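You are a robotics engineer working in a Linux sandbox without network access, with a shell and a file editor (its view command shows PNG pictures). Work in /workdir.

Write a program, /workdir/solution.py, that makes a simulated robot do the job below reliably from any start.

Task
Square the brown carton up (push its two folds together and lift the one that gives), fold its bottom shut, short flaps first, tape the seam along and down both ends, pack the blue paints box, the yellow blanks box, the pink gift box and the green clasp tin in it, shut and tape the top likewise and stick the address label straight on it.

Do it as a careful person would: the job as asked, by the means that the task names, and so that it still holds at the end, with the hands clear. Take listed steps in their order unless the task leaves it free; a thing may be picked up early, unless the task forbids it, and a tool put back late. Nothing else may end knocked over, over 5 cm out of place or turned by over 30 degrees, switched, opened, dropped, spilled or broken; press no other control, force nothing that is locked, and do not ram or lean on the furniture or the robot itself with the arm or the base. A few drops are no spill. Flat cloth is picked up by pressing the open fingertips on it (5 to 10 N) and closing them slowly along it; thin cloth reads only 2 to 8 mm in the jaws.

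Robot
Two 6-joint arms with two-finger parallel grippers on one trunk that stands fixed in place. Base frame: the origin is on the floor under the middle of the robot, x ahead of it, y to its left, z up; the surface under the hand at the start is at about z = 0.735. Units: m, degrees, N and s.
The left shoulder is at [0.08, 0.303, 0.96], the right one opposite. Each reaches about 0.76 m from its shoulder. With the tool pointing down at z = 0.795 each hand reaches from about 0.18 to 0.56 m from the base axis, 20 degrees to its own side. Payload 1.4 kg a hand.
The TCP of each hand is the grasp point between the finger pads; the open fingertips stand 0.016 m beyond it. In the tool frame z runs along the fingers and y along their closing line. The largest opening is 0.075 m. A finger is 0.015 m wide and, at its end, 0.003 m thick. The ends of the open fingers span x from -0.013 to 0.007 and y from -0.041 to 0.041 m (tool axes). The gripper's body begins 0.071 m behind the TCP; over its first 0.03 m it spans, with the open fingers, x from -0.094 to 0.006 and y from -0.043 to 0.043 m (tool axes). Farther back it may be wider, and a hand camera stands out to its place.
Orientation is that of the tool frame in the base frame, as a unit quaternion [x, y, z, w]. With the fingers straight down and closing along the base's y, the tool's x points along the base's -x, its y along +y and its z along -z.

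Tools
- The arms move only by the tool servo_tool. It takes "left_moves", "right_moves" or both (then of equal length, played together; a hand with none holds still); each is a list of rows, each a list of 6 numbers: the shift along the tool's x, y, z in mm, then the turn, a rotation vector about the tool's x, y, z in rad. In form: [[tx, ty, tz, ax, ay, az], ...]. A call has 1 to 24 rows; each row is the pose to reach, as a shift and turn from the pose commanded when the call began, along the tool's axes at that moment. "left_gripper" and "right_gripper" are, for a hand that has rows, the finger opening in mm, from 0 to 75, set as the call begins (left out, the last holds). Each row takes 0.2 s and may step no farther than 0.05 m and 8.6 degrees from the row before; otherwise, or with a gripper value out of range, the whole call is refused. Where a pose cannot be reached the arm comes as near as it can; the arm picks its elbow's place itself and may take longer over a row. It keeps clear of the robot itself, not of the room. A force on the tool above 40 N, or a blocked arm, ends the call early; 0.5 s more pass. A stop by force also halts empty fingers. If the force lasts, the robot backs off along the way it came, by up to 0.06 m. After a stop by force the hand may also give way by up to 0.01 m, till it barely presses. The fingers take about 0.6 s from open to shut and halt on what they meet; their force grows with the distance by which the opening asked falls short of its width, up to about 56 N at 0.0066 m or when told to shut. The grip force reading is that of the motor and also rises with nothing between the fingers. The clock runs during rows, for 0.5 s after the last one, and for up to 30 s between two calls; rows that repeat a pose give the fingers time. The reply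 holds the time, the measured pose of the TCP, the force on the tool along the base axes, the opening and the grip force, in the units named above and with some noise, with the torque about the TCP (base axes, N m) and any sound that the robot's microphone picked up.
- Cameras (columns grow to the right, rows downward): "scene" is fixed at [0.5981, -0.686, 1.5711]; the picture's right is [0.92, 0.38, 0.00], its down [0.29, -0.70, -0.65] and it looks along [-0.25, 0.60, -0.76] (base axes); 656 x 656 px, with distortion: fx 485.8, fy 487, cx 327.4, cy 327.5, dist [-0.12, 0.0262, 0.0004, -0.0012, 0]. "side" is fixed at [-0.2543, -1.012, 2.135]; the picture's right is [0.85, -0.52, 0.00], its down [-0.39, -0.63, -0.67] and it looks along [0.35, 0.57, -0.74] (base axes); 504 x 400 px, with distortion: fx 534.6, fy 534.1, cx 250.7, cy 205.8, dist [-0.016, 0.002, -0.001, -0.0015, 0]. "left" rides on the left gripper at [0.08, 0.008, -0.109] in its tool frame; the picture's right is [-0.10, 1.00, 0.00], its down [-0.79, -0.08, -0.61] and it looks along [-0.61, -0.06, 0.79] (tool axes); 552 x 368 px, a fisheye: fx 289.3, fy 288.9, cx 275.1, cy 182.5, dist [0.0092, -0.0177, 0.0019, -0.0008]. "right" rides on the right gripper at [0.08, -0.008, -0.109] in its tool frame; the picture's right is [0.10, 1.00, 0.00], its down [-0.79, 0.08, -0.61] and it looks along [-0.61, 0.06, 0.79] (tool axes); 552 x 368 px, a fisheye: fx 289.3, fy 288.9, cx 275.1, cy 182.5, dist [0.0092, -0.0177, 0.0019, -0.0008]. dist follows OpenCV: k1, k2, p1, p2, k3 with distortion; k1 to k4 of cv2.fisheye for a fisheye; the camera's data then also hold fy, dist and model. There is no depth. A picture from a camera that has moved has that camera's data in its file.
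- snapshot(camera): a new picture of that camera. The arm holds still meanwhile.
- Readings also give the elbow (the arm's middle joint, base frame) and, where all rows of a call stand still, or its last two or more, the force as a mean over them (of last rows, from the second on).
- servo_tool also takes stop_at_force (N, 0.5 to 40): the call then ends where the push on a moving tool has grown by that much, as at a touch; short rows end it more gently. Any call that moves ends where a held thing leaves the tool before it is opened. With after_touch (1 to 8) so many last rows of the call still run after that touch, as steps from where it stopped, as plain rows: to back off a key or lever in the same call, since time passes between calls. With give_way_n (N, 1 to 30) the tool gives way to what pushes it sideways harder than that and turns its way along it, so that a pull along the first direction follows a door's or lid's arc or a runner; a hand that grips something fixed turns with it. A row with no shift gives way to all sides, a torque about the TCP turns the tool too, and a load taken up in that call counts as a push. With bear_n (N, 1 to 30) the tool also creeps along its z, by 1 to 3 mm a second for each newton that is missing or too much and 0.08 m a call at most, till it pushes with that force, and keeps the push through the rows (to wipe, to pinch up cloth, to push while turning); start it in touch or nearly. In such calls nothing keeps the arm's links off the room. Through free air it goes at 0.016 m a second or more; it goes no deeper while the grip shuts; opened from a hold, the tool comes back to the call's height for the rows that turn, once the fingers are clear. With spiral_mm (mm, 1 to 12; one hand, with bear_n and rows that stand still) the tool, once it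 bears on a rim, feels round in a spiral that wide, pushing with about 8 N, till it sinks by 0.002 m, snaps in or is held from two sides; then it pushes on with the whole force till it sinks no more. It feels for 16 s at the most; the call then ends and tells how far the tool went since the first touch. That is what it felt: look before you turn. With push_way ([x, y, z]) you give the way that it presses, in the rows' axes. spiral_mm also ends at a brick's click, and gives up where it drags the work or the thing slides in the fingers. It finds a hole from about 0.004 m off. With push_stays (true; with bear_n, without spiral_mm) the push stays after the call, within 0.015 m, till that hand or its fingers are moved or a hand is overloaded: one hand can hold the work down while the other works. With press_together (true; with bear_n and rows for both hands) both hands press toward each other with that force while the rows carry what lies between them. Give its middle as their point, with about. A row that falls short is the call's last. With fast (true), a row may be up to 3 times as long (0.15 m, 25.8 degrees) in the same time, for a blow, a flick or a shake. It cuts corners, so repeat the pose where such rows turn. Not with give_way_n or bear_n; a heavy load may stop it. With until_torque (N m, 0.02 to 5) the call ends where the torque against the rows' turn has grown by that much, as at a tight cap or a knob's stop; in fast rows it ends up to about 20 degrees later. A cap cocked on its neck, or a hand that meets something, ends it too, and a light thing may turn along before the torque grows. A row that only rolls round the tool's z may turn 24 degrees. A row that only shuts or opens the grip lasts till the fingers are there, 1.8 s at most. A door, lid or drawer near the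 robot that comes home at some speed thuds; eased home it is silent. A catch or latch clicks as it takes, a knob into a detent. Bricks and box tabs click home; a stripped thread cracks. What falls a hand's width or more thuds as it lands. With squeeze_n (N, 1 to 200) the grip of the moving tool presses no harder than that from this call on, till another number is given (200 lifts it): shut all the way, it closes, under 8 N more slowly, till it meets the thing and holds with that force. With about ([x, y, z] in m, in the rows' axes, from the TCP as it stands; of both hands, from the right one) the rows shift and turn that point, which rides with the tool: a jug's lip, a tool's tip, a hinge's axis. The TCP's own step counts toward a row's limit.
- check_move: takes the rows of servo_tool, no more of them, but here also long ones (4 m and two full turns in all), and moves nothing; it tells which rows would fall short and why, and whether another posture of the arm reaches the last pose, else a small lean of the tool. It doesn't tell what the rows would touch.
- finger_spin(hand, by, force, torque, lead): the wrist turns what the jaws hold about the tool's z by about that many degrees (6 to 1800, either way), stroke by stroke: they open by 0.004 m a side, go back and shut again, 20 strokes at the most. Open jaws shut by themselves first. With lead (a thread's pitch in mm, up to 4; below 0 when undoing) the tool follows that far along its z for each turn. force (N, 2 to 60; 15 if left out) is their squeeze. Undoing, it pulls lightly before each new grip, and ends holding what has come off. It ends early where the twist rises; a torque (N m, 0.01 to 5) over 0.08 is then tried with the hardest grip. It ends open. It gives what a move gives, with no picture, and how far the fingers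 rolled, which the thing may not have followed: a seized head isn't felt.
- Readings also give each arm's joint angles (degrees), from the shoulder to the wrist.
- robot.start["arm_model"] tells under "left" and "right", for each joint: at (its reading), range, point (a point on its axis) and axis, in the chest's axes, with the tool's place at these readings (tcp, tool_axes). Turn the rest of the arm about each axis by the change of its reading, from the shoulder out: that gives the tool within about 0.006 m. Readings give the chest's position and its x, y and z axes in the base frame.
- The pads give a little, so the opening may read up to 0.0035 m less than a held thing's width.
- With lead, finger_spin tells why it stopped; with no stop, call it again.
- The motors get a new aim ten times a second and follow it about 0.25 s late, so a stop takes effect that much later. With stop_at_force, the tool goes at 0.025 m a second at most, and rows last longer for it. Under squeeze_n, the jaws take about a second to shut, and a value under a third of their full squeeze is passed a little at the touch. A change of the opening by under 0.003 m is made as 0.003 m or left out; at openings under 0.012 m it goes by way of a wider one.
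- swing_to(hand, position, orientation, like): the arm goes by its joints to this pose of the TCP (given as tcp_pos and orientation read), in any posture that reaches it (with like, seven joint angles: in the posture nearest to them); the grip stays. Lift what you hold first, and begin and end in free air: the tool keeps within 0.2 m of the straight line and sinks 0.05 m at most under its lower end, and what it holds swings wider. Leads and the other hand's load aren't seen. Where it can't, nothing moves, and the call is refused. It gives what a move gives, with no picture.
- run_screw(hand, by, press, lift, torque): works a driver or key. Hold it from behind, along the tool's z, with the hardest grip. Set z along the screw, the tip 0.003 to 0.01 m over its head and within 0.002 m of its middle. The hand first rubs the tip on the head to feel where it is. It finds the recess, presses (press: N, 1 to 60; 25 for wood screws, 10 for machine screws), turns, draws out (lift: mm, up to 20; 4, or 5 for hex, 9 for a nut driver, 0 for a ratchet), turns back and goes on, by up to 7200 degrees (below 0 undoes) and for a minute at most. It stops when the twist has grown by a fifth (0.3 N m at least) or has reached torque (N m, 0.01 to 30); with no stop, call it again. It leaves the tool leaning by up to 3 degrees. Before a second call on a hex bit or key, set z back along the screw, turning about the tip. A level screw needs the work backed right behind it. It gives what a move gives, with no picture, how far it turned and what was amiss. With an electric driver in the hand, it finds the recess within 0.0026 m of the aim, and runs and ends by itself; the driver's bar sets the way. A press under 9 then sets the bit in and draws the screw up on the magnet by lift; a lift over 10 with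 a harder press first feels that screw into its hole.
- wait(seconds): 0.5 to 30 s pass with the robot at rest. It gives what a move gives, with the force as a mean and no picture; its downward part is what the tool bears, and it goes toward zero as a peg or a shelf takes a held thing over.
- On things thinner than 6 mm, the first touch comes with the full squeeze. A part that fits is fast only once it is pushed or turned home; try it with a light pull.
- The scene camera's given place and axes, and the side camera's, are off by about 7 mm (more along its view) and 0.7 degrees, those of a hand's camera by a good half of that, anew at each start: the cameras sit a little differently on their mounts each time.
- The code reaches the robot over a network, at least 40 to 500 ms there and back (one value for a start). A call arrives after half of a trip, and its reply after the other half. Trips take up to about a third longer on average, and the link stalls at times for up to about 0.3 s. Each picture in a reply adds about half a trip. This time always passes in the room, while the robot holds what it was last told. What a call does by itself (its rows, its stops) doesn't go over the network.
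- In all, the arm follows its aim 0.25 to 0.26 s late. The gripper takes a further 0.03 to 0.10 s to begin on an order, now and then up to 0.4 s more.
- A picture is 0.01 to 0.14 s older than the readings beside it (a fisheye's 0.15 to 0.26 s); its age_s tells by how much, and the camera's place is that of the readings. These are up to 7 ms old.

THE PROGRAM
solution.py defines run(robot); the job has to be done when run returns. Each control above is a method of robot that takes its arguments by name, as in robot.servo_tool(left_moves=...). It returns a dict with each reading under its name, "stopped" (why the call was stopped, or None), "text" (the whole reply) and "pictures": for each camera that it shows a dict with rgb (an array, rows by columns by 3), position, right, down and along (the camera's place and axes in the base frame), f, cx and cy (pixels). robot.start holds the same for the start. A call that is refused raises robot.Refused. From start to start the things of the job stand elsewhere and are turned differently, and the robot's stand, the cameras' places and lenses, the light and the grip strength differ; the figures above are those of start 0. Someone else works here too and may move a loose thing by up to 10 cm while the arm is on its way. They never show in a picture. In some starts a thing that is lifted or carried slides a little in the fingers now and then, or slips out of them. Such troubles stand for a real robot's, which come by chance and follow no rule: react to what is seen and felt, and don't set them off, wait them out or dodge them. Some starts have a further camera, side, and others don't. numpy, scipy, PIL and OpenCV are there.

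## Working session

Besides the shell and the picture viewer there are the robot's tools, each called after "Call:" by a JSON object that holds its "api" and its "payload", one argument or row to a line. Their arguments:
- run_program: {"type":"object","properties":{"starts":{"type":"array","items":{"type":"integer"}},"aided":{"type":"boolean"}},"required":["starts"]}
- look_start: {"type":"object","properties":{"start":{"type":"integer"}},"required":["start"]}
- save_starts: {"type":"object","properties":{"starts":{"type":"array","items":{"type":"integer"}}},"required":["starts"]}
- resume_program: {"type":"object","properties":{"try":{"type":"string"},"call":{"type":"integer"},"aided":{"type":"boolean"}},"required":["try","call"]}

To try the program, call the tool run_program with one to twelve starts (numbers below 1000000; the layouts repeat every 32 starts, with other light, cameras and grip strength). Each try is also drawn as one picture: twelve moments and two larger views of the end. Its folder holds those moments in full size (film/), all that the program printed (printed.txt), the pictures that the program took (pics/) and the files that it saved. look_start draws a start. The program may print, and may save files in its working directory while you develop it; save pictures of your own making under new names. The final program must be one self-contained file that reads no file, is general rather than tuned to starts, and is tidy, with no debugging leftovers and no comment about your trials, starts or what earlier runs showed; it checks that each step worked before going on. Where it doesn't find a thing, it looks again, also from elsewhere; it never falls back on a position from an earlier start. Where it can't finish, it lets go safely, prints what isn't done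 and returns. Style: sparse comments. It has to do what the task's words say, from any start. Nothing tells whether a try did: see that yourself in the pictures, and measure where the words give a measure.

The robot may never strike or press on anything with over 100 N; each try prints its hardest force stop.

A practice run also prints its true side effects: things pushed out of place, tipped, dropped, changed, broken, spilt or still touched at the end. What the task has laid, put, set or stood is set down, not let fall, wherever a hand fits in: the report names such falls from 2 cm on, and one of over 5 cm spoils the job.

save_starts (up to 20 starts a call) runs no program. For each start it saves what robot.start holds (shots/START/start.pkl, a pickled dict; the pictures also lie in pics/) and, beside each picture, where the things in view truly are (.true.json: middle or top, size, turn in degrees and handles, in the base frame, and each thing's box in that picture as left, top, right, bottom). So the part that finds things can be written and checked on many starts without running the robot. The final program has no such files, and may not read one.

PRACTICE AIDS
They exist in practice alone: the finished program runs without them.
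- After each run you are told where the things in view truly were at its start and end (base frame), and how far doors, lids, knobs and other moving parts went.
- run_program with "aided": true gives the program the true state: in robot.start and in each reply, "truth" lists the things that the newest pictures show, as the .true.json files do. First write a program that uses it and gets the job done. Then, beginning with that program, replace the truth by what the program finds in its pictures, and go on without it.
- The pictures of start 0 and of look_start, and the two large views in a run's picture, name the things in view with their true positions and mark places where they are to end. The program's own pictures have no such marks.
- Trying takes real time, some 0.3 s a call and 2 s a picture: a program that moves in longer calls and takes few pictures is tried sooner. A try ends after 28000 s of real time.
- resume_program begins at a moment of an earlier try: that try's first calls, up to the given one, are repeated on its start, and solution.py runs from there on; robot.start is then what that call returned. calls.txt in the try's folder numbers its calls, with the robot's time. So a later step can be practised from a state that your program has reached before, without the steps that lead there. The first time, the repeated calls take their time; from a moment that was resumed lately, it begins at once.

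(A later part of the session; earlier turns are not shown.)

```bash
cd /workdir && cat dev/rig.py
```

```text
from kin import *
import contextlib
import re
from scipy.spatial.distance import cdist
from harness import say  #dbg

TABLE = 0.735
DRAG, DRAG_PER_LOAD = vec(0.4, 0.34, 0.05, 0.8, 0.85, 0.8), vec(0.05, 0.15, 0.22, 0.33, 0.4, 0.3)
SAG, SAG_PER_LOAD = vec(0, 0.06, 0.1, -0.06, 0.09, 0), vec(0, -0.03, -0.06, 0.05, -0.46, 0)
STIFF = np.radians(vec(80, 80, 80, 10, 10, 10))
MOST_GIVE = 0.092
ERROR_MEAN = np.r_[np.zeros(6), 0.25, 0.15, 0.1, 0.5, 0.5, 1.0, np.zeros(2), np.zeros(5), np.zeros(6)]
ERROR_SPREAD = np.r_[1.0, 1.5, 1.5, 3, 2, 4, 0.15, 0.12, 0.1, 0.35, 0.3, 0.6, 0.8, 0.5, 7, 6, 3, 0.5, 1.0, 4, 4, 4, 0.35, 0.35, 0.35]
MM_DEG = np.r_[[1e-3] * 3, [np.pi / 180] * 3]
FREE_LOW = np.maximum(LOW + 6, (-100, -50, 35, -90, -90, -120))
TIP, UP, NONE = vec(-0.003, 0, 0.016), vec(0, 0, 1), vec(0, 0, 0)


def tip(p, R, point=TIP):
    """The tool pose that has this point of the hand at p."""
    return frame(vec(*p) - R @ vec(*point), R)


def up(T, height):
    return shifted(T, height * UP)


class Failure(Exception):
    pass


def hand_balls(width):
    """The hand as spheres (x, y, z, radius) in the tool frame."""
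    balls = [(x, y * (width / 2 + 0.0015 + 0.0125 * t), 0.014 - 0.087 * t, 0.002 + 0.0125 * t)
             for t in (0, 0.15, 0.33, 0.55, 0.8) for y in (-1, 1)
             for x in np.linspace(0.005 - 0.012 * t, -0.011 - 0.068 * t, 2 + int(3 * t))]
    balls += [(x, y, -0.088, 0.019) for x in (-0.077, -0.044, -0.011) for y in (-0.033, 0, 0.033)]
    balls += [(-0.044, 0, z, 0.038) for z in (-0.13, -0.165, -0.2)]
    return np.array(balls + [(0.085, 0, -0.115, 0.022), (0.045, 0, -0.125, 0.015), (0.015, 0, -0.13, 0.015)])


def placed(T, balls):
    return np.c_[at(T, balls[:, :3]), balls[:, 3]]


def arm_gap(a, b):
    """The gap between two arms' spheres, less what the robot keeps free by itself."""
    return (cdist(a[:, :3], b[:, :3]) - a[:, 3:] - b[:, 3]).min() - 0.02


def box_gaps(points, frames, halves):
    d = np.abs((points - frames[:, None, :3, 3]) @ frames[:, :3, :3]) - halves[:, None]
    return (np.linalg.norm(np.maximum(d, 0), axis=2) + np.minimum(d.max(2), 0)).min(0)


def stacked(boxes):
    return [np.array(part) for part in zip(*boxes)]


def clearance(boxes, balls):
    return (box_gaps(balls[:, :3], *stacked(boxes)) - balls[:, 3]).min()


def filling(boxes):
    """Spheres that fill these boxes."""
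    balls = []
    for T, half in boxes:
        r = np.clip(min(half), 0.016, 0.03)
        spans = [np.linspace(-h, h, 1 + int(np.ceil(h / 0.8 / r))) for h in np.maximum(np.subtract(half, 0.75 * r), 0)]
        points = at(T, np.stack(np.meshgrid(*spans), -1).reshape(-1, 3))
        balls.append(np.c_[points, np.full(len(points), r)])
    return np.vstack(balls)


class Space(dict):
    """What the arms keep clear of: for each name, boxes as (frame, half sizes)."""

    def boxes(self, without=()):
        trunk = [(frame((0, 0, 0.75)), (0.12, 0.42, 0.21)), (frame((0, 0, 1.2)), (0.05, 0.06, 0.4))]
        trunk += [(frame((0.06, y, z)), half) for y in (-0.3, 0.3) for z, half in ((0.815, (0.1, 0.11, 0.04)), (1, (0.05, 0.05, 0.05)))]
        return trunk + [box for name, group in self.items() if name not in without for box in group]

    def ruler(self, without=(), table=TABLE):
        frames, halves = stacked(self.boxes(without))
        return lambda balls: (np.minimum(box_gaps(balls[:, :3], frames, halves), balls[:, 2] - table) - balls[:, 3]).min()


class Arm:
    """An arm's commanded pose and a model of where its hand truly is.

    error holds joint offsets, backlash, wrist droop, the base's misplacement and the camera's.
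    """

    held, hold, span, weight, heavy, cargo, astray = None, None, 0.0, 0.0, NONE, np.zeros((0, 4)), False

    def __init__(self, name, side, reading):
        self.name, self.side = name, side
        self.error = ERROR_MEAN.copy()
        self.contact = TIP
        self.note(reading)
        self.rebase()

    def rebase(self, astray=False):
        self.way, self.push, self.astray = np.zeros(6), NONE, astray
        self.sent, self.aim = self.read, self.link(self.motor, self.way)

    def note(self, r):
        self.read = frame(r[self.name + '_tcp_pos'], Rot.from_quat(r[self.name + '_orientation']).as_matrix())
        self.motor = joints_of(self.side, r[self.name + '_joint angles'])
        self.width, self.joints = r[self.name + '_grip_width'], r[self.name + '_joint angles']
        self.force = vec(*r[self.name + '_ft_force'])  #dbg

    def droop(self, q, e):
        _, P, A = forward(self.side, q)
        heavy = at(forward(self.side, q)[0], (-0.044, 0, -0.11))
        load = np.cross(heavy - P[3:5], (0, 0, -1))
        return np.r_[0, 0, 0, e[12:14] * np.tanh((load * A[3:5]).sum(1) / 0.02), 0]

    def stand(self, e):
        B = frame((0.06, 0.3 * self.side, 0.96))
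        return B @ twist(np.r_[e[14:19], 0] * MM_DEG) @ inv(B)

    def link(self, motor, way, e=None):
        e = self.error if e is None else e
        return motor + e[:6] - e[6:12] * way + self.droop(motor, e)

    def hand(self, motor, way, e=None):
        e = self.error if e is None else e
        return self.stand(e) @ forward(self.side, self.link(motor, way, e))[0]

    @property
    def pose(self):
        return self.hand(self.motor, self.way)

    @property
    def goal(self):
        return self.stand(self.error) @ forward(self.side, self.aim)[0]

    @property
    def touch(self):
        return at(self.pose, self.contact)

    @property
    def lag(self):
        return self.touch - at(self.goal, self.contact)

    def angles(self, T):
        """The link angles for a pose; where the wrist's range ends, the upper joints keep the point of contact in place."""
        T = inv(self.stand(self.error)) @ T
        q, low, high = inverse(self.side, T)[0], LOW + 1.5 + self.error[:6], HIGH - 1.5 + self.error[:6]
        for _ in range(3 * np.any((q < low) | (q > high))):
            q = np.clip(q, low, high)
            J, miss = self.lever(q)[:, :3], at(T, self.contact) - at(forward(self.side, q)[0], self.contact)
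            q[:3] += np.degrees(np.linalg.solve(J.T @ J + 1e-3 * np.eye(3), J.T @ miss))
        return np.clip(q, low, high)

    def room(self, T):
        q, room = inverse(self.side, inv(self.stand(self.error)) @ T)
        q = q - self.error[:6]
        return min(room + 3, (q - LOW).min() - 1.5, (HIGH - q).min() - 1.5, inverse(self.side, forward(self.side, q)[0])[1] + 3)

    def within(self, T, margin=3):
        """The pose, leaned about the fingertips as little as it takes to be in reach."""
        end = at(T, TIP)
        across = rz(heading(end - (0.06, 0.3 * self.side, 0))) @ vec(0, -1, 0)
        for lean in [0] + [k * s for k in range(3, 64, 3) for s in (1, -1)]:
            S = tip(end, turn(across, lean) @ T[:3, :3])
            if self.room(S) >= margin:
                return S
        return T

    def shape(self, width=None):
        """A function that gives the arm from its elbow on, with what it carries, as spheres for given link angles."""
        hand, stand = np.vstack([hand_balls(self.width if width is None else width), self.cargo]), self.stand(self.error)
        share = np.linspace(0, 1, 6)[:, None]

        def balls(q):
            T, P, _ = forward(self.side, q)
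            bend = P[2] - 0.06 * (rz(q[0]) @ ry(q[1] + q[2]))[:, 0]
            links = np.vstack([P[2], bend + (P[3] - bend) * share, (P[3] + P[4]) / 2])
            return placed(stand, np.vstack([placed(T, hand), np.c_[links, np.full(8, 0.036)]]))
        return balls

    def balls(self, T=None, width=None):
        return self.shape(width)(self.aim if T is None else self.angles(T))

    def lever(self, q, point=None):
        return jacobian(self.side, q, at(forward(self.side, q)[0], self.contact if point is None else point))[:3]

    def burden(self, q):
        """By how many degrees friction holds each joint back, and by how many its load does."""
        T, P, A = forward(self.side, q)
        middles = [(P[1] + P[2]) / 2, (P[2] + P[3]) / 2, (P[3] + P[4]) / 2, at(T, (-0.044, 0, -0.1))]
        own = sum(np.cross(p - P, (0, 0, -w)) * (np.arange(6) <= last)[:, None]
                  for p, w, last in zip(middles, (12.8, 9.8, 3.9, 7.8), (1, 2, 3, 5)))
        own = (own * A).sum(1)
        carried = -self.lever(q, self.heavy)[2] * self.weight
        total = own + carried - self.push @ self.lever(q)
        return DRAG + DRAG_PER_LOAD * np.abs(total), SAG + SAG_PER_LOAD * own - carried / STIFF

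    @property
    def pressing(self):
        """The force that the hand puts on what it touches, reckoned from how far the joints are held back."""
        drag, sag = self.burden(self.motor)
        torque = (inverse(self.side, self.sent)[0] - self.motor - sag - drag * self.way) * STIFF
        weight = 1 / (drag * STIFF + 0.15)
        return np.linalg.lstsq(self.lever(self.motor).T * weight[:, None], torque * weight, rcond=None)[0]

    def order(self, q, push=None, extra=0):
        """The pose to command so that the links come to q against friction and backlash, and push with that force."""
        self.push = self.push if push is None else push
        self.way = np.clip(self.way + (q - self.aim) / 0.25, -1, 1)
        self.aim = q
        e = self.error
        drag, sag = self.burden(q)
        motor = q - e[:6] - self.droop(q - e[:6], e) + (e[6:12] + drag) * self.way + sag + extra
        give = self.lever(q).T @ self.push / STIFF
        motor += give * min(1, MOST_GIVE / (np.linalg.norm(self.lever(q, NONE) @ np.radians(give)) + 1e-9))
        return forward(self.side, np.clip(motor, LOW - 1, HIGH + 1))[0]


def strides(knots, pace, n=None):
    """Joint angles at even steps along these knots, with a rest at each so that no corner is cut."""
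    lengths = np.array([np.max(np.abs(b - a) / vec(0.7, 0.7, 0.8, 1, 1, 1.1)) for a, b in zip(knots, knots[1:])]) + 1e-6
    counts = np.ceil(lengths / pace).astype(int)
    while counts.sum() + len(counts) - 1 < (n or 0):
        counts[np.argmax(lengths / counts)] += 1
    return [a + (b - a) * k / m for a, b, m in zip(knots, knots[1:], counts) for k in range(m + 1)][1:]


class Rig:
    def __init__(self, robot):
        self.robot, self.space, self.heard = robot, Space(), ''
        self.L, self.R = Arm('left', 1, robot.start), Arm('right', -1, robot.start)
        self.arms = (self.L, self.R)

    def call(self, name, **args):
        r = getattr(self.robot, name)(**args)
        if 'left_tcp_pos' in r:
            for arm in self.arms:
                arm.note(r)
        return r

    def other(self, arm):
        return self.R if arm is self.L else self.L

    def send(self, orders, jaws=None, patience=4, **options):
        """Play commanded poses, given for each arm in lists of equal length; jaws gives openings."""
        rows = {arm: [arm.sent] for arm in orders}
        for poses in zip(*orders.values()):
            ends = [(rows[arm][-1], T) for arm, T in zip(orders, poses)]
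            n = 1 + int(max(np.max(np.divide(apart(*pair), (0.047, 8.2))) for pair in ends))
            for arm, pair in zip(orders, ends):
                rows[arm] += [blend(*pair, (k + 1) / n) for k in range(n)]
        total = len(rows[arm]) - 1
        done = int(np.ceil(total / np.ceil(total / 24)))
        args = {arm.name + '_gripper': min(75.0, 1000.0 * width) for arm, width in (jaws or {}).items() if arm in rows}
        for arm in rows:
            steps = inv(arm.sent) @ np.array(rows[arm][1:done + 1])
            args[arm.name + '_moves'] = np.c_[steps[:, :3, 3] * 1000, rotvec(steps[:, :3, :3])].tolist()
        r = self.call('servo_tool', **args, **options)
        self.heard += ' '.join(re.findall('heard: (.*)', r['text']))
        if r['stopped']:
            say('STOP', r['stopped'])  #dbg
            for arm in self.arms:
                arm.rebase(astray=True)
            raise Failure(r['stopped'].split(';')[0].split(': ')[-1])
        short = re.search(r'(\w+) hand out of reach\D*(\d+).*?short by ([\d.]+) m and ([\d.]+) deg', r['text'])
        done, miss = (int(short[2]), vec(short[3], short[4])) if short else (done, 0)
        for arm, (*_, before, last) in ((arm, rows[arm][:done + 1]) for arm in rows):
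            arm.sent = last
            if short and short[1] == arm.name:
                arm.sent, arm.astray = blend(last, before, min(1, np.mean(miss / np.add(apart(last, before), 1e-6)))), True
        if np.any(miss > vec(0.03, 15)) or not patience:
            for arm in rows:
                arm.aim = arm.link(arm.motor, arm.way)
            raise Failure(f'the {short[1]} arm is in the way of the robot')
        if done < total:
            self.send({arm: rows[arm][done + 1:] for arm in rows}, patience=patience - bool(short), **options)

    def move(self, paths, step=0.03, swing=6.0, push=None, rows=1, **options):
        """Take the hands through true poses along straight lines, in step with each other."""
        paths = {arm: np.reshape(path, (-1, 4, 4)) for arm, path in paths.items()}
        dense = {arm: [arm.goal] for arm in paths}
        for i in range(max(map(len, paths.values()))):
            ends = {arm: (dense[arm][-1], path[min(i, len(path) - 1)]) for arm, path in paths.items()}
            n = max(rows, 1 + int(max(np.max(np.divide(apart(*ends[arm]), (step, swing))) for arm in paths) - 1e-6))
            for arm in paths:
                dense[arm] += [blend(*ends[arm], (k + 1) / n) for k in range(n)]
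        for arm in paths:
            if min(arm.room(T) for T in dense[arm][1:]) < -10:
                raise Failure(f'the {arm.name} hand cannot reach there')
        orders = {}
        for arm in paths:
            forces = np.linspace(arm.push, (push or {}).get(arm, arm.push), len(dense[arm]))
            orders[arm] = [arm.order(arm.angles(T), F) for T, F in zip(dense[arm][1:], forces[1:])]
        self.send(orders, **options)

    def route(self, arm, end, balls, other):
        """Link angles from where the arm is to end that keep clear of things and of the other arm's spheres."""
        ruler, chance = self.space.ruler(), np.random.default_rng(0)
        ends = [balls(arm.aim), balls(end)]
        gaps = [min(ruler(b), arm_gap(b, other)) for b in ends]

        def clear(q):
            b = balls(q)
            away = [np.linalg.norm(b[0, :3] - e[0, :3]) for e in ends]
            need = min(0.028, *(g + 0.15 * d - 0.002 for g, d in zip(gaps, away)))
            return ruler(b) > need and arm_gap(b, other) > need

        def free(a, b):
            return clear(b) and all(map(clear, chance.permutation(strides([a, b], 2.5))))

        def nearest(tree, q):
            return min(tree, key=lambda branch: np.abs(branch[-1] - q).sum())

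        trees, knots = ([[arm.aim]], [[end]]), [arm.aim, end] if free(arm.aim, end) else None
        for k in range(2500):
            if knots:
                break
            spread = min(15 + k / 10, 45) * vec(0.7, 0.8, 1, 1, 0.8, 0.8)
            q = arm.aim + (end - arm.aim) * chance.uniform(-0.1, 1.1) + spread * (chance.normal(size=6) - (0, 0.6, 0.4, 0, 0, 0))
            q = np.clip(q, FREE_LOW, HIGH - 6)
            branch = nearest(trees[k % 2], q)
            q = branch[-1] + (q - branch[-1]) * min(1, chance.uniform(5, 30) / np.abs(q - branch[-1]).max())
            if free(branch[-1], q):
                trees[k % 2].append(branch + [q])
                across = nearest(trees[1 - k % 2], q)
                if free(q, across[-1]):
                    knots = (branch + [q] + across[::-1])[::1 - 2 * (k % 2)]
        for _ in range(40 if knots and len(knots) > 2 else 0):
            i, j = np.sort(chance.choice(len(knots) - 1, 2, replace=False))
            a, b = (knots[n] + (knots[n + 1] - knots[n]) * np.clip(chance.uniform(-0.5, 1.5), 0, 1) for n in (i, j))
            if free(a, b):
                knots = knots[:i + 1] + [a, b] + knots[j + 1:]
                knots = [q for q, last in zip(knots, [None] + knots) if last is None or np.abs(q - last).max() > 1e-6]
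            if len(knots) == 2:
                break
        return knots

    def align(self, arm):
        """After a stop, make the pose that the robot holds as commanded known again."""
        arm.astray = False
        with contextlib.suppress(self.robot.Refused):
            self.call('swing_to', hand=arm.name, position=arm.sent[:3, 3].tolist(), like=list(arm.joints),
                      orientation=Rot.from_matrix(arm.sent[:3, :3]).as_quat().tolist())

    def travel(self, goals, jaws=None, pace=7.0):
        """Take the hands to true poses by their joints, round what is in the way."""
        for arm in goals:
            arm.push = NONE
            if arm.astray:
                self.align(arm)
        ends = {arm: arm.angles(goals[arm]) if arm in goals else arm.aim for arm in self.arms}
        shapes = {arm: arm.shape(max(arm.width, (jaws or {}).get(arm, 0))) for arm in self.arms}
        if min(arm.room(T) for arm, T in goals.items()) < -10:
            raise Failure('a place is out of reach')
        for first, second in sorted((self.arms, self.arms[::-1]), key=lambda pair: -arm_gap(shapes[pair[0]](ends[pair[0]]), pair[1].balls())):
            knots = {arm: self.route(arm, ends[arm], shapes[arm], shapes[other](q))
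                     for arm, other, q in ((first, second, second.aim), (second, first, ends[first])) if arm in goals}
            if all(knots.values()):
                break
        else:
            raise Failure('there is no free way for the hands')
        n = max(len(strides(k, pace)) for k in knots.values())
        ways = {arm: strides(k, pace, n) for arm, k in knots.items()}
        if len(ways) == 1 or all(arm_gap(*map(lambda arm, q: shapes[arm](q), ways, qs)) > 0.028 for qs in zip(*ways.values())):
            self.send({arm: [arm.order(q) for q in way] for arm, way in ways.items()}, jaws)
        else:
            for arm, k in knots.items():
                self.send({arm: [arm.order(q) for q in strides(k, pace)]}, jaws)

    def settle(self, *arms, tolerance=0.003):
        """Let free hands come to rest, and nudge them once if they stand off their goals."""
        self.send({arm: [arm.sent] for arm in arms})
        orders = {}
        for arm in arms:
            if apart(arm.pose, arm.goal)[0] > tolerance:
                miss = np.clip(arm.aim - arm.link(arm.motor, arm.way), -1.5, 1.5)
                miss *= np.abs(miss) > vec(0.2, 0.2, 0.25, 0.4, 0.5, 1)
                extra = np.where(miss * arm.way > 0, miss, 0)
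                arm.way = np.where(miss == 0, arm.way, np.sign(miss))
                orders[arm] = [arm.order(arm.aim, extra=extra)] * 2
        if orders:
            self.send(orders)

    def grip(self, arm, width, squeeze=200, rows=2):
        self.send({arm: [arm.sent] * rows}, {arm: width}, squeeze_n=squeeze)
        return arm.width

    def bear(self, push, rows=2):
        """Change the forces with which the hands push where they are."""
        self.move({arm: arm.goal for arm in push}, push=push, rows=rows)
```

```bash
cd /workdir && cat dev/setup.py dev/things.py
```

```text
from hands import *

SEAM = 112
UPPER_TIP = vec(-0.003, 0.007, 0.016)


def at_fold(C, gap=0.0):
    """The left hand at the fold of the flat carton that stays."""
    return C @ tip((0, 0.185 + gap, 0.004), rx(-38) @ down(), (-0.003, -0.003, 0.016))


def fold_point(angle):
    return vec(0, -0.035, CARD) + rx(-angle) @ vec(0, -2 * HALF_SHORT, 0)


def under_fold(C, angle, gap=0.0):
    """The right hand at the fold that gives, when that has been raised by an angle."""
    R = rx(np.interp(angle, (60, 140), (38, 15))) @ down(0, np.interp(angle, (20, 90), (0, 15)))
    return C @ tip(fold_point(angle) - (0, gap, 0), R, UPPER_TIP)


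def pinch(pitch, aside=15):
    return ry(pitch) @ rz(aside) @ down(0, 90, -90)


def on_top_flap(x):
    """The poses from before to round the uppermost bottom flap of the lying carton."""
    middle = tube(x) @ vec(0, 0, 0, 1) * 2 - planar(x) @ vec(0, HALF_SHORT, CARD / 2, 1)
    top = frame(middle[:3], rz(x[2]))
    return [top @ frame((-0.142, 0, 0.022), pinch(42)), top @ frame((-0.095, 0, 0.002), pinch(25))]


class Setup(Hands):
    """Making room, and raising the flat carton to an open one that stands bottom up."""

    shear = 8

    def squaring_room(self, x):
        """The spheres that carton and hands take while it is dragged to x and squared there."""
        C, flat = planar(x), self.seen['flat']
        sweep = [box for s in (0.25, 0.5, 0.75, 1) for box in bulk_of('flat', flat + s * np.r_[x[:2] - flat[:2], wrap(x[2] - flat[2])])]
        lean = [(C @ frame((0, 0.195, 0), rx(-45)) @ frame((0, 0, 0.075)), (0.13, 0.02, 0.075))]
        hands = [self.L.balls(at_fold(C, 0.015), 0), self.R.balls(under_fold(C, 2, 0.015), 0.008)]
        return np.vstack([filling(sweep + lean), *hands])

    def parking(self, reserved):
        """A place where the tape gun can be changed from the hold by which it is fetched to that for taping, with the former."""
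        R, boxes, options = self.R, self.space.boxes(('flat', 'gun', *GOODS)), []
        goods, test = [self.space[name] for name in GOODS if name in self.space], self.graspable(R, 'gun')
        hold = next((hold for hold in BY_HANDLE if test(planar(self.seen['gun']) @ hold)), BY_HANDLE[-1])
        for x in itertools.product(np.arange(0.28, 0.66, 0.03), np.arange(-0.62, -0.2, 0.03), (-110, -95, -80, -65, 65, 80, 95, 110)):
            room = min(R.room(up(planar(x) @ T, high)) for T in (hold, FOR_TAPING) for high in (0, 0.05))
            if room > 3 and x[0] > self.near + 0.06 and x[1] > self.right + 0.07:
                gun = filling(bulk_of('gun', x))
                hand = np.vstack([R.balls(planar(x) @ T, 0.045) for T in (hold, FOR_TAPING)])
                gap = min(clearance(bulk_of('gun', x), reserved), clearance(boxes, np.vstack([gun, hand])) - 0.01)
                crowd = sum(clearance(thing, np.vstack([gun, hand])) < 0.015 for thing in goods)
                options.append((min(gap, 0.03) * 600 + min(room, 12) - 6 * crowd + 20 * min(x[1] - self.right, 0.14), gap, vec(*x)))
        return max(options, key=lambda option: option[0], default=(0, -1, None))[1:] + (hold,)

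    def plan_table(self):
        """Choose where the carton is squared and worked on, and where the tape gun waits."""
        self.bench = frame((max(0.43, self.near + 0.09), 0, TABLE), rz(SEAM))
        boxes, spots, least = self.space.boxes(('flat', 'gun', *GOODS)), [], max(0.39, self.near + 0.06)
        self.turning = np.array([(*at(self.bench, p), 0.05) for p in grid(*[np.linspace(-0.12, 0.12, 7)] * 2, 0.03).reshape(-1, 3)
                                 if np.hypot(*p[:2]) < 0.13])
        for x in itertools.product(least + vec(0, 0.025, 0.05), np.arange(-0.14, 0.1, 0.03), (-10, 0, 10, 20, 30)):
            x = vec(*x)
            poses = on_top_flap(np.r_[x, 0]) + [under_fold(planar(x), a) for a in (2, 90, 140)]
            if min(self.L.room(at_fold(planar(x))), *map(self.R.room, poses)) > 3:
                gap = min(clearance(boxes, self.squaring_room(x)), *(clearance(boxes, self.R.balls(T)) + 0.02 for T in poses[:2]))
                spots.append((np.abs((x - (0.42, -0.02, 3)) / (0.05, 0.06, 20)).sum() - 300 * min(gap, 0.025), x))
        plans = []
        for cost, x in sorted(spots, key=lambda spot: spot[0])[:8]:
            room = np.vstack([self.squaring_room(x), self.turning])
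            gap, park, hold = self.parking(room)
            plans.append((cost - 200 * min(gap, 0.02), x, park, hold, room))
            if gap > 0.02:
                break
        _, self.squaring, self.park, self.by_handle, room = min(plans, key=lambda plan: plan[0])
        hands = [self.R.balls(planar(self.park) @ T, 0.045) for T in (self.by_handle, FOR_TAPING)]
        self.reserved = np.vstack([room, filling(bulk_of('gun', self.park)), *hands])

    def move_gun(self, x):
        """Bring the tape gun to a place, by way of another if no one hold serves for both."""
        R, self.bound = self.R, x
        for _ in range(4):
            if R.held:
                self.put(R, self.spot)
            self.find_again('gun')
            if alike(self.seen['gun'], x) and 'gun' in self.home:
                return
            hold, self.spot = self.onward_hold('gun', self.seen['gun']), x
            if hold is None:
                hold, self.spot = self.staging('gun', self.turning)
            if hold is None:
                hold, self.spot = self.by_handle, x
            self.take(R, 'gun', hold)
        raise Failure('the tape gun does not stay where it is put')

    def clear_table(self):
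        """Move the goods out of the way of the work, and the tape gun to where it waits."""
        pics = self.overview()
        for name in GOODS:
            self.check_on(name, pics)
        self.plan_table()
        say('plan', self.squaring, self.park)  #dbg
        for turn_no in range(4):
            in_the_way = [name for name in GOODS if clearance(self.space[name], self.reserved) < 0.01]
            moved = [self.attempt(self.restage, name, self.reserved) for name in in_the_way]
            if in_the_way and not any(moved):
                self.attempt(self.slide, in_the_way[turn_no % len(in_the_way)], self.reserved)
        self.park_gun()

    def park_gun(self):
        self.attempt(self.move_gun, self.park, tries=4, arms=[self.R])

    def check_on(self, name, pics=None):
        """Look for a thing anew if the fixed cameras show that it is no longer where it was."""
        pics = pics or self.overview()
        fit = self.refit(name, pics, self.seen[name], 0.015)
        if fit.shown > 0.6 and fit.support < 0.45:
            self.search(name, pics)

    def see_flat(self):
        self.stand_aside(filling(self.space['flat'])[:, :3], self.arms)
        pics = self.overview()
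        if not self.note_down('flat', self.refit('flat', pics, self.seen['flat'], 0.04), 0.7):
            self.search('flat', pics)
        return self.seen['flat']

    def drag_flat(self):
        """Slide the flat carton under two fingertips to where it is squared."""
        for _ in range(5):
            x = self.see_flat()
            by = np.r_[self.squaring[:2] - x[:2], wrap(self.squaring[2] - x[2])]
            if np.abs(by / (0.012, 0.018, 6)).max() < 1:
                return
            by /= np.ceil(abs(by[2]) / 50 + 1e-6)
            line = rz(-x[2] - by[2] / 2)[:, 1]
            line *= min(0.13, 0.095 / (abs(line[0]) + 1e-6))

            def tips(s, high=0.0):
                return {arm: arm.within(tip(at(planar(x + s * by), arm.side * line + (0.011 + high) * UP),
                                            rx(-15 * arm.side) @ down(0, 10))) for arm in self.arms}

            self.travel(tips(0, 0.05), {self.L: 0, self.R: 0})
            self.move(tips(0), step=0.015)
            self.bear({arm: -4 * UP for arm in self.arms})
            way = [tips(s) for s in np.linspace(0.2, 1, 5)]
            pull = {arm: 1.5 * units((way[-1][arm] - way[-2][arm])[:3, 3]) - 4 * UP for arm in self.arms}
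            self.move({arm: [poses[arm] for poses in way] for arm in self.arms}, step=0.015, push=pull)
            self.bear({arm: NONE for arm in self.arms})
            self.move(tips(1, 0.04), step=0.02)
            self.seen['flat'], self.space['flat'] = x + by, bulk_of('flat', x + by)
        raise Failure('the carton does not slide')

    def push_folds(self, C):
        """Push the two folds of the flat carton together until the one that gives rises."""
        L, R = self.arms
        Y = C[:3, 1]
        self.bear({L: -2 * UP, R: -2 * UP})
        self.move({L: at_fold(C), R: under_fold(C, 2)}, rows=10, push={L: -5 * Y - 2 * UP, R: 5 * Y - 2 * UP})
        start = {arm: arm.touch for arm in self.arms}
        self.tell('touch', L, R)  #dbg
        for force, lift in ((14, 0), (18, 0.012), (22, 0.02), (26, 0.026), (28, 0.035)):
            self.move({L: at_fold(C), R: up(under_fold(C, 2), lift)}, rows=3, push={L: -force * Y - 2 * UP, R: force * Y + 0.5 * UP})
            closed, risen = (R.touch - start[R] - L.touch + start[L]) @ Y, (R.touch - start[R])[2]
            self.tell((force, round(closed, 3), round(risen, 3)), L, R)  #dbg
            if closed > 0.035:
                raise Failure('a fingertip slipped over the fold')
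            if risen > 0.022:
                return
        raise Failure('the fold does not rise')

    def raise_fold(self, start):
        """Carry the fold that gives up and over, so far beyond square that it springs back to square."""
        L, R = self.arms
        C = planar(self.seen['flat'])
        Y = C[:3, 1]
        L.contact, R.contact = vec(-0.003, -0.003, 0.016), UPPER_TIP
        self.travel({L: up(at_fold(C, 0.015), 0.035), R: up(under_fold(C, start, 0.015), 0.035)}, {L: 0, R: 0.008})
        self.move({L: at_fold(C, 0.015), R: under_fold(C, start, 0.015)}, step=0.01)
        if start < 10:
            self.push_folds(C)
        else:
            self.move({L: at_fold(C), R: under_fold(C, start)}, rows=6, push={L: -2 * Y - 2 * UP, R: Y})
        for angle, aim, share in ((25, 0.185, 1), (45, 0.185, 1), (65, 0.185, 1), (85, 0.185, 1), (100, 0.185, 1), (110, 0.12, 1),
                                  (112, 0.09, 1), (125, 0.11, 1), (136, 0.11, 1), (120, 0.1, 0.4), (95, 0.03, 0)):
            if angle < start:
                continue
            bracing = L.push.any() and angle < 112
            way, arc = unit(vec(0, aim, 0) - fold_point(angle)), rx(-angle)[:, 2]
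            force = C[:3, :3] @ way * min(14, share * min(0.1 + 0.016 * angle, 0.9) / 0.15 / max(way @ arc, 0.05))
            self.move({L: at_fold(C) if bracing else L.within(shifted(at_fold(C), 0.1 * Y + 0.13 * UP)), R: under_fold(C, angle)},
                      step=0.015, push={R: force, L: bracing * (-(force @ Y) * Y - 2 * UP)})
            if angle > 130:
                self.call('wait', seconds=4)
            self.tell(angle, L, R)  #dbg
        self.move({R: shifted(R.goal, 0.03 * UP - 0.04 * Y)})
        L.contact = R.contact = TIP

    def watch(self, shape, x, spread, shift=0.03, turns=(-10, -5, 0, 5, 10), least=0.6):
        """The carton's shape as the fixed cameras see it, if need be with the free hands drawn aside."""
        for again in (False, True):
            if again:
                self.stand_aside(shape.corners(x).reshape(-1, 3), [arm for arm in self.arms if not arm.push.any() and not arm.held])
            pics = self.overview()
            fit = Fit(pics, shape, seek(pics, shape, x, shift, turns), spread, (9, 6, 4, 3, 2.5))
            self.robot.judge_carton(pics, shape, fit)  #dbg
            if fit.support > least and fit.shown > (0.3 if again else 0.55):
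                return fit.x
        raise Failure('the carton is not as it should be')

    def see_tube(self):
        """Where the lying carton is and how far it has been raised."""
        self.space['flat'] = [(planar(self.seen['flat']) @ frame((0, 0.07, 0.077)), (0.13, 0.17, 0.08))]
        self.stand_aside(filling(self.space['flat'])[:, :3], self.arms)
        pics, shape = self.overview(), carton_shape(tube, OPEN)
        starts = [seek(pics, shape, np.r_[self.seen['flat'], shear, OPEN], 0.05, (-10, 0, 10)) for shear in (10, -5, -20, -40, -60, -85)]
        fit = max((Fit(pics, shape, x, (0.03, 0.03, 10, 10, 0, 0, 0, 0), (9, 6, 4, 3, 2.5)) for x in starts), key=lambda f: f.count * f.support)
        self.robot.judge_carton(pics, shape, fit)  #dbg
        if fit.support < 0.6:
            raise Failure('the carton is not as it should be')
        self.seen['flat'], self.space['flat'] = fit.x[:3], carton_bulk(tube(fit.x), OPEN, OPEN)
        return fit.x

    def stand_up(self, x):
        """Pinch the lying carton by a bottom flap and stand it bottom up at the bench."""
        R, (before, around) = self.R, on_top_flap(x)
        self.travel({R: up(before, 0.06)}, {R: 0.065})
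        self.move({R: before}, step=0.015)
        self.move({R: around}, step=0.015)
        self.move({R: up(around, 0.02)}, rows=5, jaws={R: 0}, squeeze_n=200)
        self.tell('pinch', R)  #dbg
        if not 0.0012 < R.width < 0.006:
            self.move({R: [around, before, up(before, 0.06)]}, step=0.015, jaws={R: 0.065})
            raise Failure('the flap is not pinched')
        C, D = frame(around[:3, 3], rz(x[2])), self.bench @ frame((0, HALF_SHORT, 0), rz(90))
        way = [C @ frame((0.01, 0, 0.115), pinch(35)), frame((D[0, 3], -0.02, 1.03), rz(-25) @ pinch(65)),
               frame((D[0, 3], -0.07, 1.02), rz(-80) @ pinch(90)), D @ frame((0, 0, 0.26), pinch(100))]
        self.move({R: way}, step=0.025)
        self.move({R: D @ frame((0, 0, 0.222), pinch(95))}, step=0.01)
        self.grip(R, 0.04, rows=3)
        del self.space['flat']
        self.place_carton(up(self.bench, 0.127), OPEN, OPEN)
        self.move({R: R.within(D @ frame((0.003, 0, 0.28), pinch(105)), 0)})

    def square_up(self):
        """Raise the carton from wherever it has got to, until it stays square, and stand it up."""
        for _ in range(4):
            if 'flat' not in self.space:
                return
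            x = self.see_tube()
            if x[3] > -7:
                return self.stand_up(x)
            if x[3] < -80:
                self.drag_flat()
            self.raise_fold(2 if x[3] < -80 else 90 + x[3])
        raise Failure('the carton does not stay square')

    def place_carton(self, B, upper, lower):
        self.box, self.upper, self.lower = B, upper, lower
        self.space['carton'] = carton_bulk(B, upper, lower)

    def see_carton(self, upper=None, loose=0, **options):
        """The frame of the standing carton, given roughly how its upper flaps stand."""
        high, upper = self.box[2, 3], self.upper if upper is None else upper
        x = np.r_[self.box[:2, 3], heading(self.box[:3, 0]), self.shear, upper]
        x = self.watch(carton_shape(lambda x: planar(x, high), self.lower), x,
                       (0.03, 0.03, 10, 1.5 + abs(self.shear) / 2, *[loose] * 4), **options)
        self.shear = x[3]
        self.place_carton(planar(x, high), x[4:], self.lower)
        return self.box

    def checkpoint(self, tag):  #dbg
        type(self.robot).__name__ == 'Dry' or keep(self, tag)  #dbg

    def tell(self, what, *arms):  #dbg
        say(self.robot.n, what, *['%s lag %s P %s' % (a.name[0], (a.lag * 1000).round(0), a.pressing.round(0)) for a in arms], self.robot.peek())  #dbg
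from see import *

HALF_LONG, HALF_SHORT, FLAP, CARD = 0.11, 0.075, 0.076, 0.0035
GOODS = {'blue': (0.095, 0.045, 0.038), 'yellow': (0.085, 0.05, 0.034), 'pink': (0.07, 0.05, 0.028), 'green': (0.047, 0.047, 0.034)}
LABEL_HIGH = 0.075
OPEN, SHUT, FLAT = (0, 0, 0, 0), (90, 90, 90, 90), np.eye(4)


def flat_faces():
    """The carton lying flat: the fold that gives at -y, the bottom flaps at -x."""
    def face(x0, x1, y0, y1):
        return 'card', [(x, y, np.interp(y, (0.035, 0.185), (0.0128, 0.007))) for x, y in oblong(x0, x1, y0, y1)]

    faces = [face(-0.051, 0.051, -0.185, 0.035), face(-0.047, 0.047, 0.035, 0.185)]
    for s in (-1, 1):
        faces += [face(s * 0.051, s * 0.127, -0.182, 0.032), face(s * 0.047, s * 0.123, 0.038, 0.182)]
    return faces


def carton_faces(shear, upper, lower):
    """Walls and flaps about the walls' middle; the flaps' angles count inward and are those at +x, -x, +y and -y."""
    across, faces = rz(-shear)[:, 1] * HALF_SHORT, []
    ends = ((1, -1), (1, 1)), ((-1, 1), (-1, -1)), ((1, 1), (-1, 1)), ((-1, -1), (1, -1))
    for pair, high, above, below in zip(ends, (0.047, 0.047, 0.051, 0.051), upper, lower):
        a, b = (vec(i * HALF_LONG, 0, 0) + j * across for i, j in pair)
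        along = unit(b - a)
        out = vec(along[1], -along[0], 0)
        a, b = a + (out - along) * CARD / 2, b + (out + along) * CARD / 2
        faces.append([a - high * UP, b - high * UP, b + high * UP, a + high * UP])
        for way, angle in ((UP, np.radians(above)), (-UP, np.radians(below))):
            p, q = a + 0.004 * along + high * way, b - 0.004 * along + high * way
            flap = (FLAP + CARD / 2 * np.sin(angle)) * (np.cos(angle) * way - np.sin(angle) * out)
            faces.append([p, q, q + flap, p + flap])
    return np.array(faces)


def carton_shape(pose, lower):
    """The carton by x, y, yaw, shear and the angles of its upper flaps; pose gives its frame from them."""
    return Shape([('card', face) for face in carton_faces(0, OPEN, lower)], lambda x: at(pose(x), carton_faces(x[3], x[4:], lower)))


def carton_bulk(B, upper, lower):
    boxes = [(B, (0.112, 0.077, 0.053))]
    for k, face in enumerate(at(B, carton_faces(0, upper, lower))):
        if k % 3:
            along, out = face[1] - face[0], face[3] - face[0]
            R = np.column_stack([unit(along), unit(out), unit(np.cross(along, out))])
            boxes.append((frame(face.mean(0), R), (np.linalg.norm(along) / 2, FLAP / 2, CARD / 2)))
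    return boxes


def tube(x):
    """The frame of the carton that lies where the flat one lay and has been raised to a shear."""
    middle = rx(-x[3]) @ vec(0, 0, HALF_SHORT) + (0, HALF_SHORT, CARD / 2)
    return planar(x) @ frame(middle, np.array([(0, 0, 1), (1, 0, 0), (0, 1, 0)]))


def goods_faces(tint):
    long, wide, high = GOODS[tint]
    return prism(tint, circle(0, 0, long / 2) if long == wide else oblong(-long / 2, long / 2, -wide / 2, wide / 2), 0, high)


SHAPES = {tint: Shape(goods_faces(tint)) for tint in GOODS}
SHAPES['flat'] = Shape(flat_faces())
SHAPES['gun'] = Shape(prism('red', oblong(-0.189, -0.06, -0.0374, -0.0174), 0.016, 0.043) + prism('roll', circle(0, 0, 0.0535), 0.006, 0.054)
                      + [('red', [(*p, 0.0545) for p in circle(0, 0, 0.036)])])
SHAPES['label'] = Shape([('white', [(*p, LABEL_HIGH) for p in oblong(-0.057, 0.057, -0.038, 0.038)])]
                        + prism('dark', oblong(-0.024, 0.084, -0.059, 0.059), 0, 0.0726))

# The room that each thing takes, as boxes (middle, half sizes) in its own frame.
BULK = {tint: [((0, 0, size[2] / 2), np.divide(size, 2))] for tint, size in GOODS.items()}
BULK['flat'] = [((0, 0, 0.006), (0.127, 0.185, 0.007))]
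BULK['gun'] = [((-0.124, -0.027, 0.029), (0.066, 0.012, 0.016)), ((0, 0, 0.029), (0.05, 0.05, 0.029)),
               ((0.078, -0.025, 0.029), (0.04, 0.046, 0.029))]
BULK['label'] = [((0.03, 0, 0.038), (0.056, 0.06, 0.038)), ((0, 0, 0.07), (0.057, 0.038, 0.007))]


def bulk_of(name, x, lie=FLAT):
    return [(planar(x) @ lie @ frame(middle), half) for middle, half in BULK[name]]


def resting(name, R):
    """The frame of a thing that is turned by R and rests on z = 0, with the part that is grasped over the origin."""
    middle = R @ BULK[name][0][0]
    return frame((-middle[0], -middle[1], -(SHAPES[name].faces @ R[2]).min()), R)


# The ways in which a thing may come to lie when it is dropped.
LIES = {tint: [FLAT, resting(tint, rx(90)), resting(tint, ry(90))][:3 - (tint == 'green')] for tint in GOODS}
LIES['gun'] = [FLAT] + [resting('gun', R) for R in (rx(180), rx(-90) @ rz(-21.6), rx(90) @ rz(6.6))]
```

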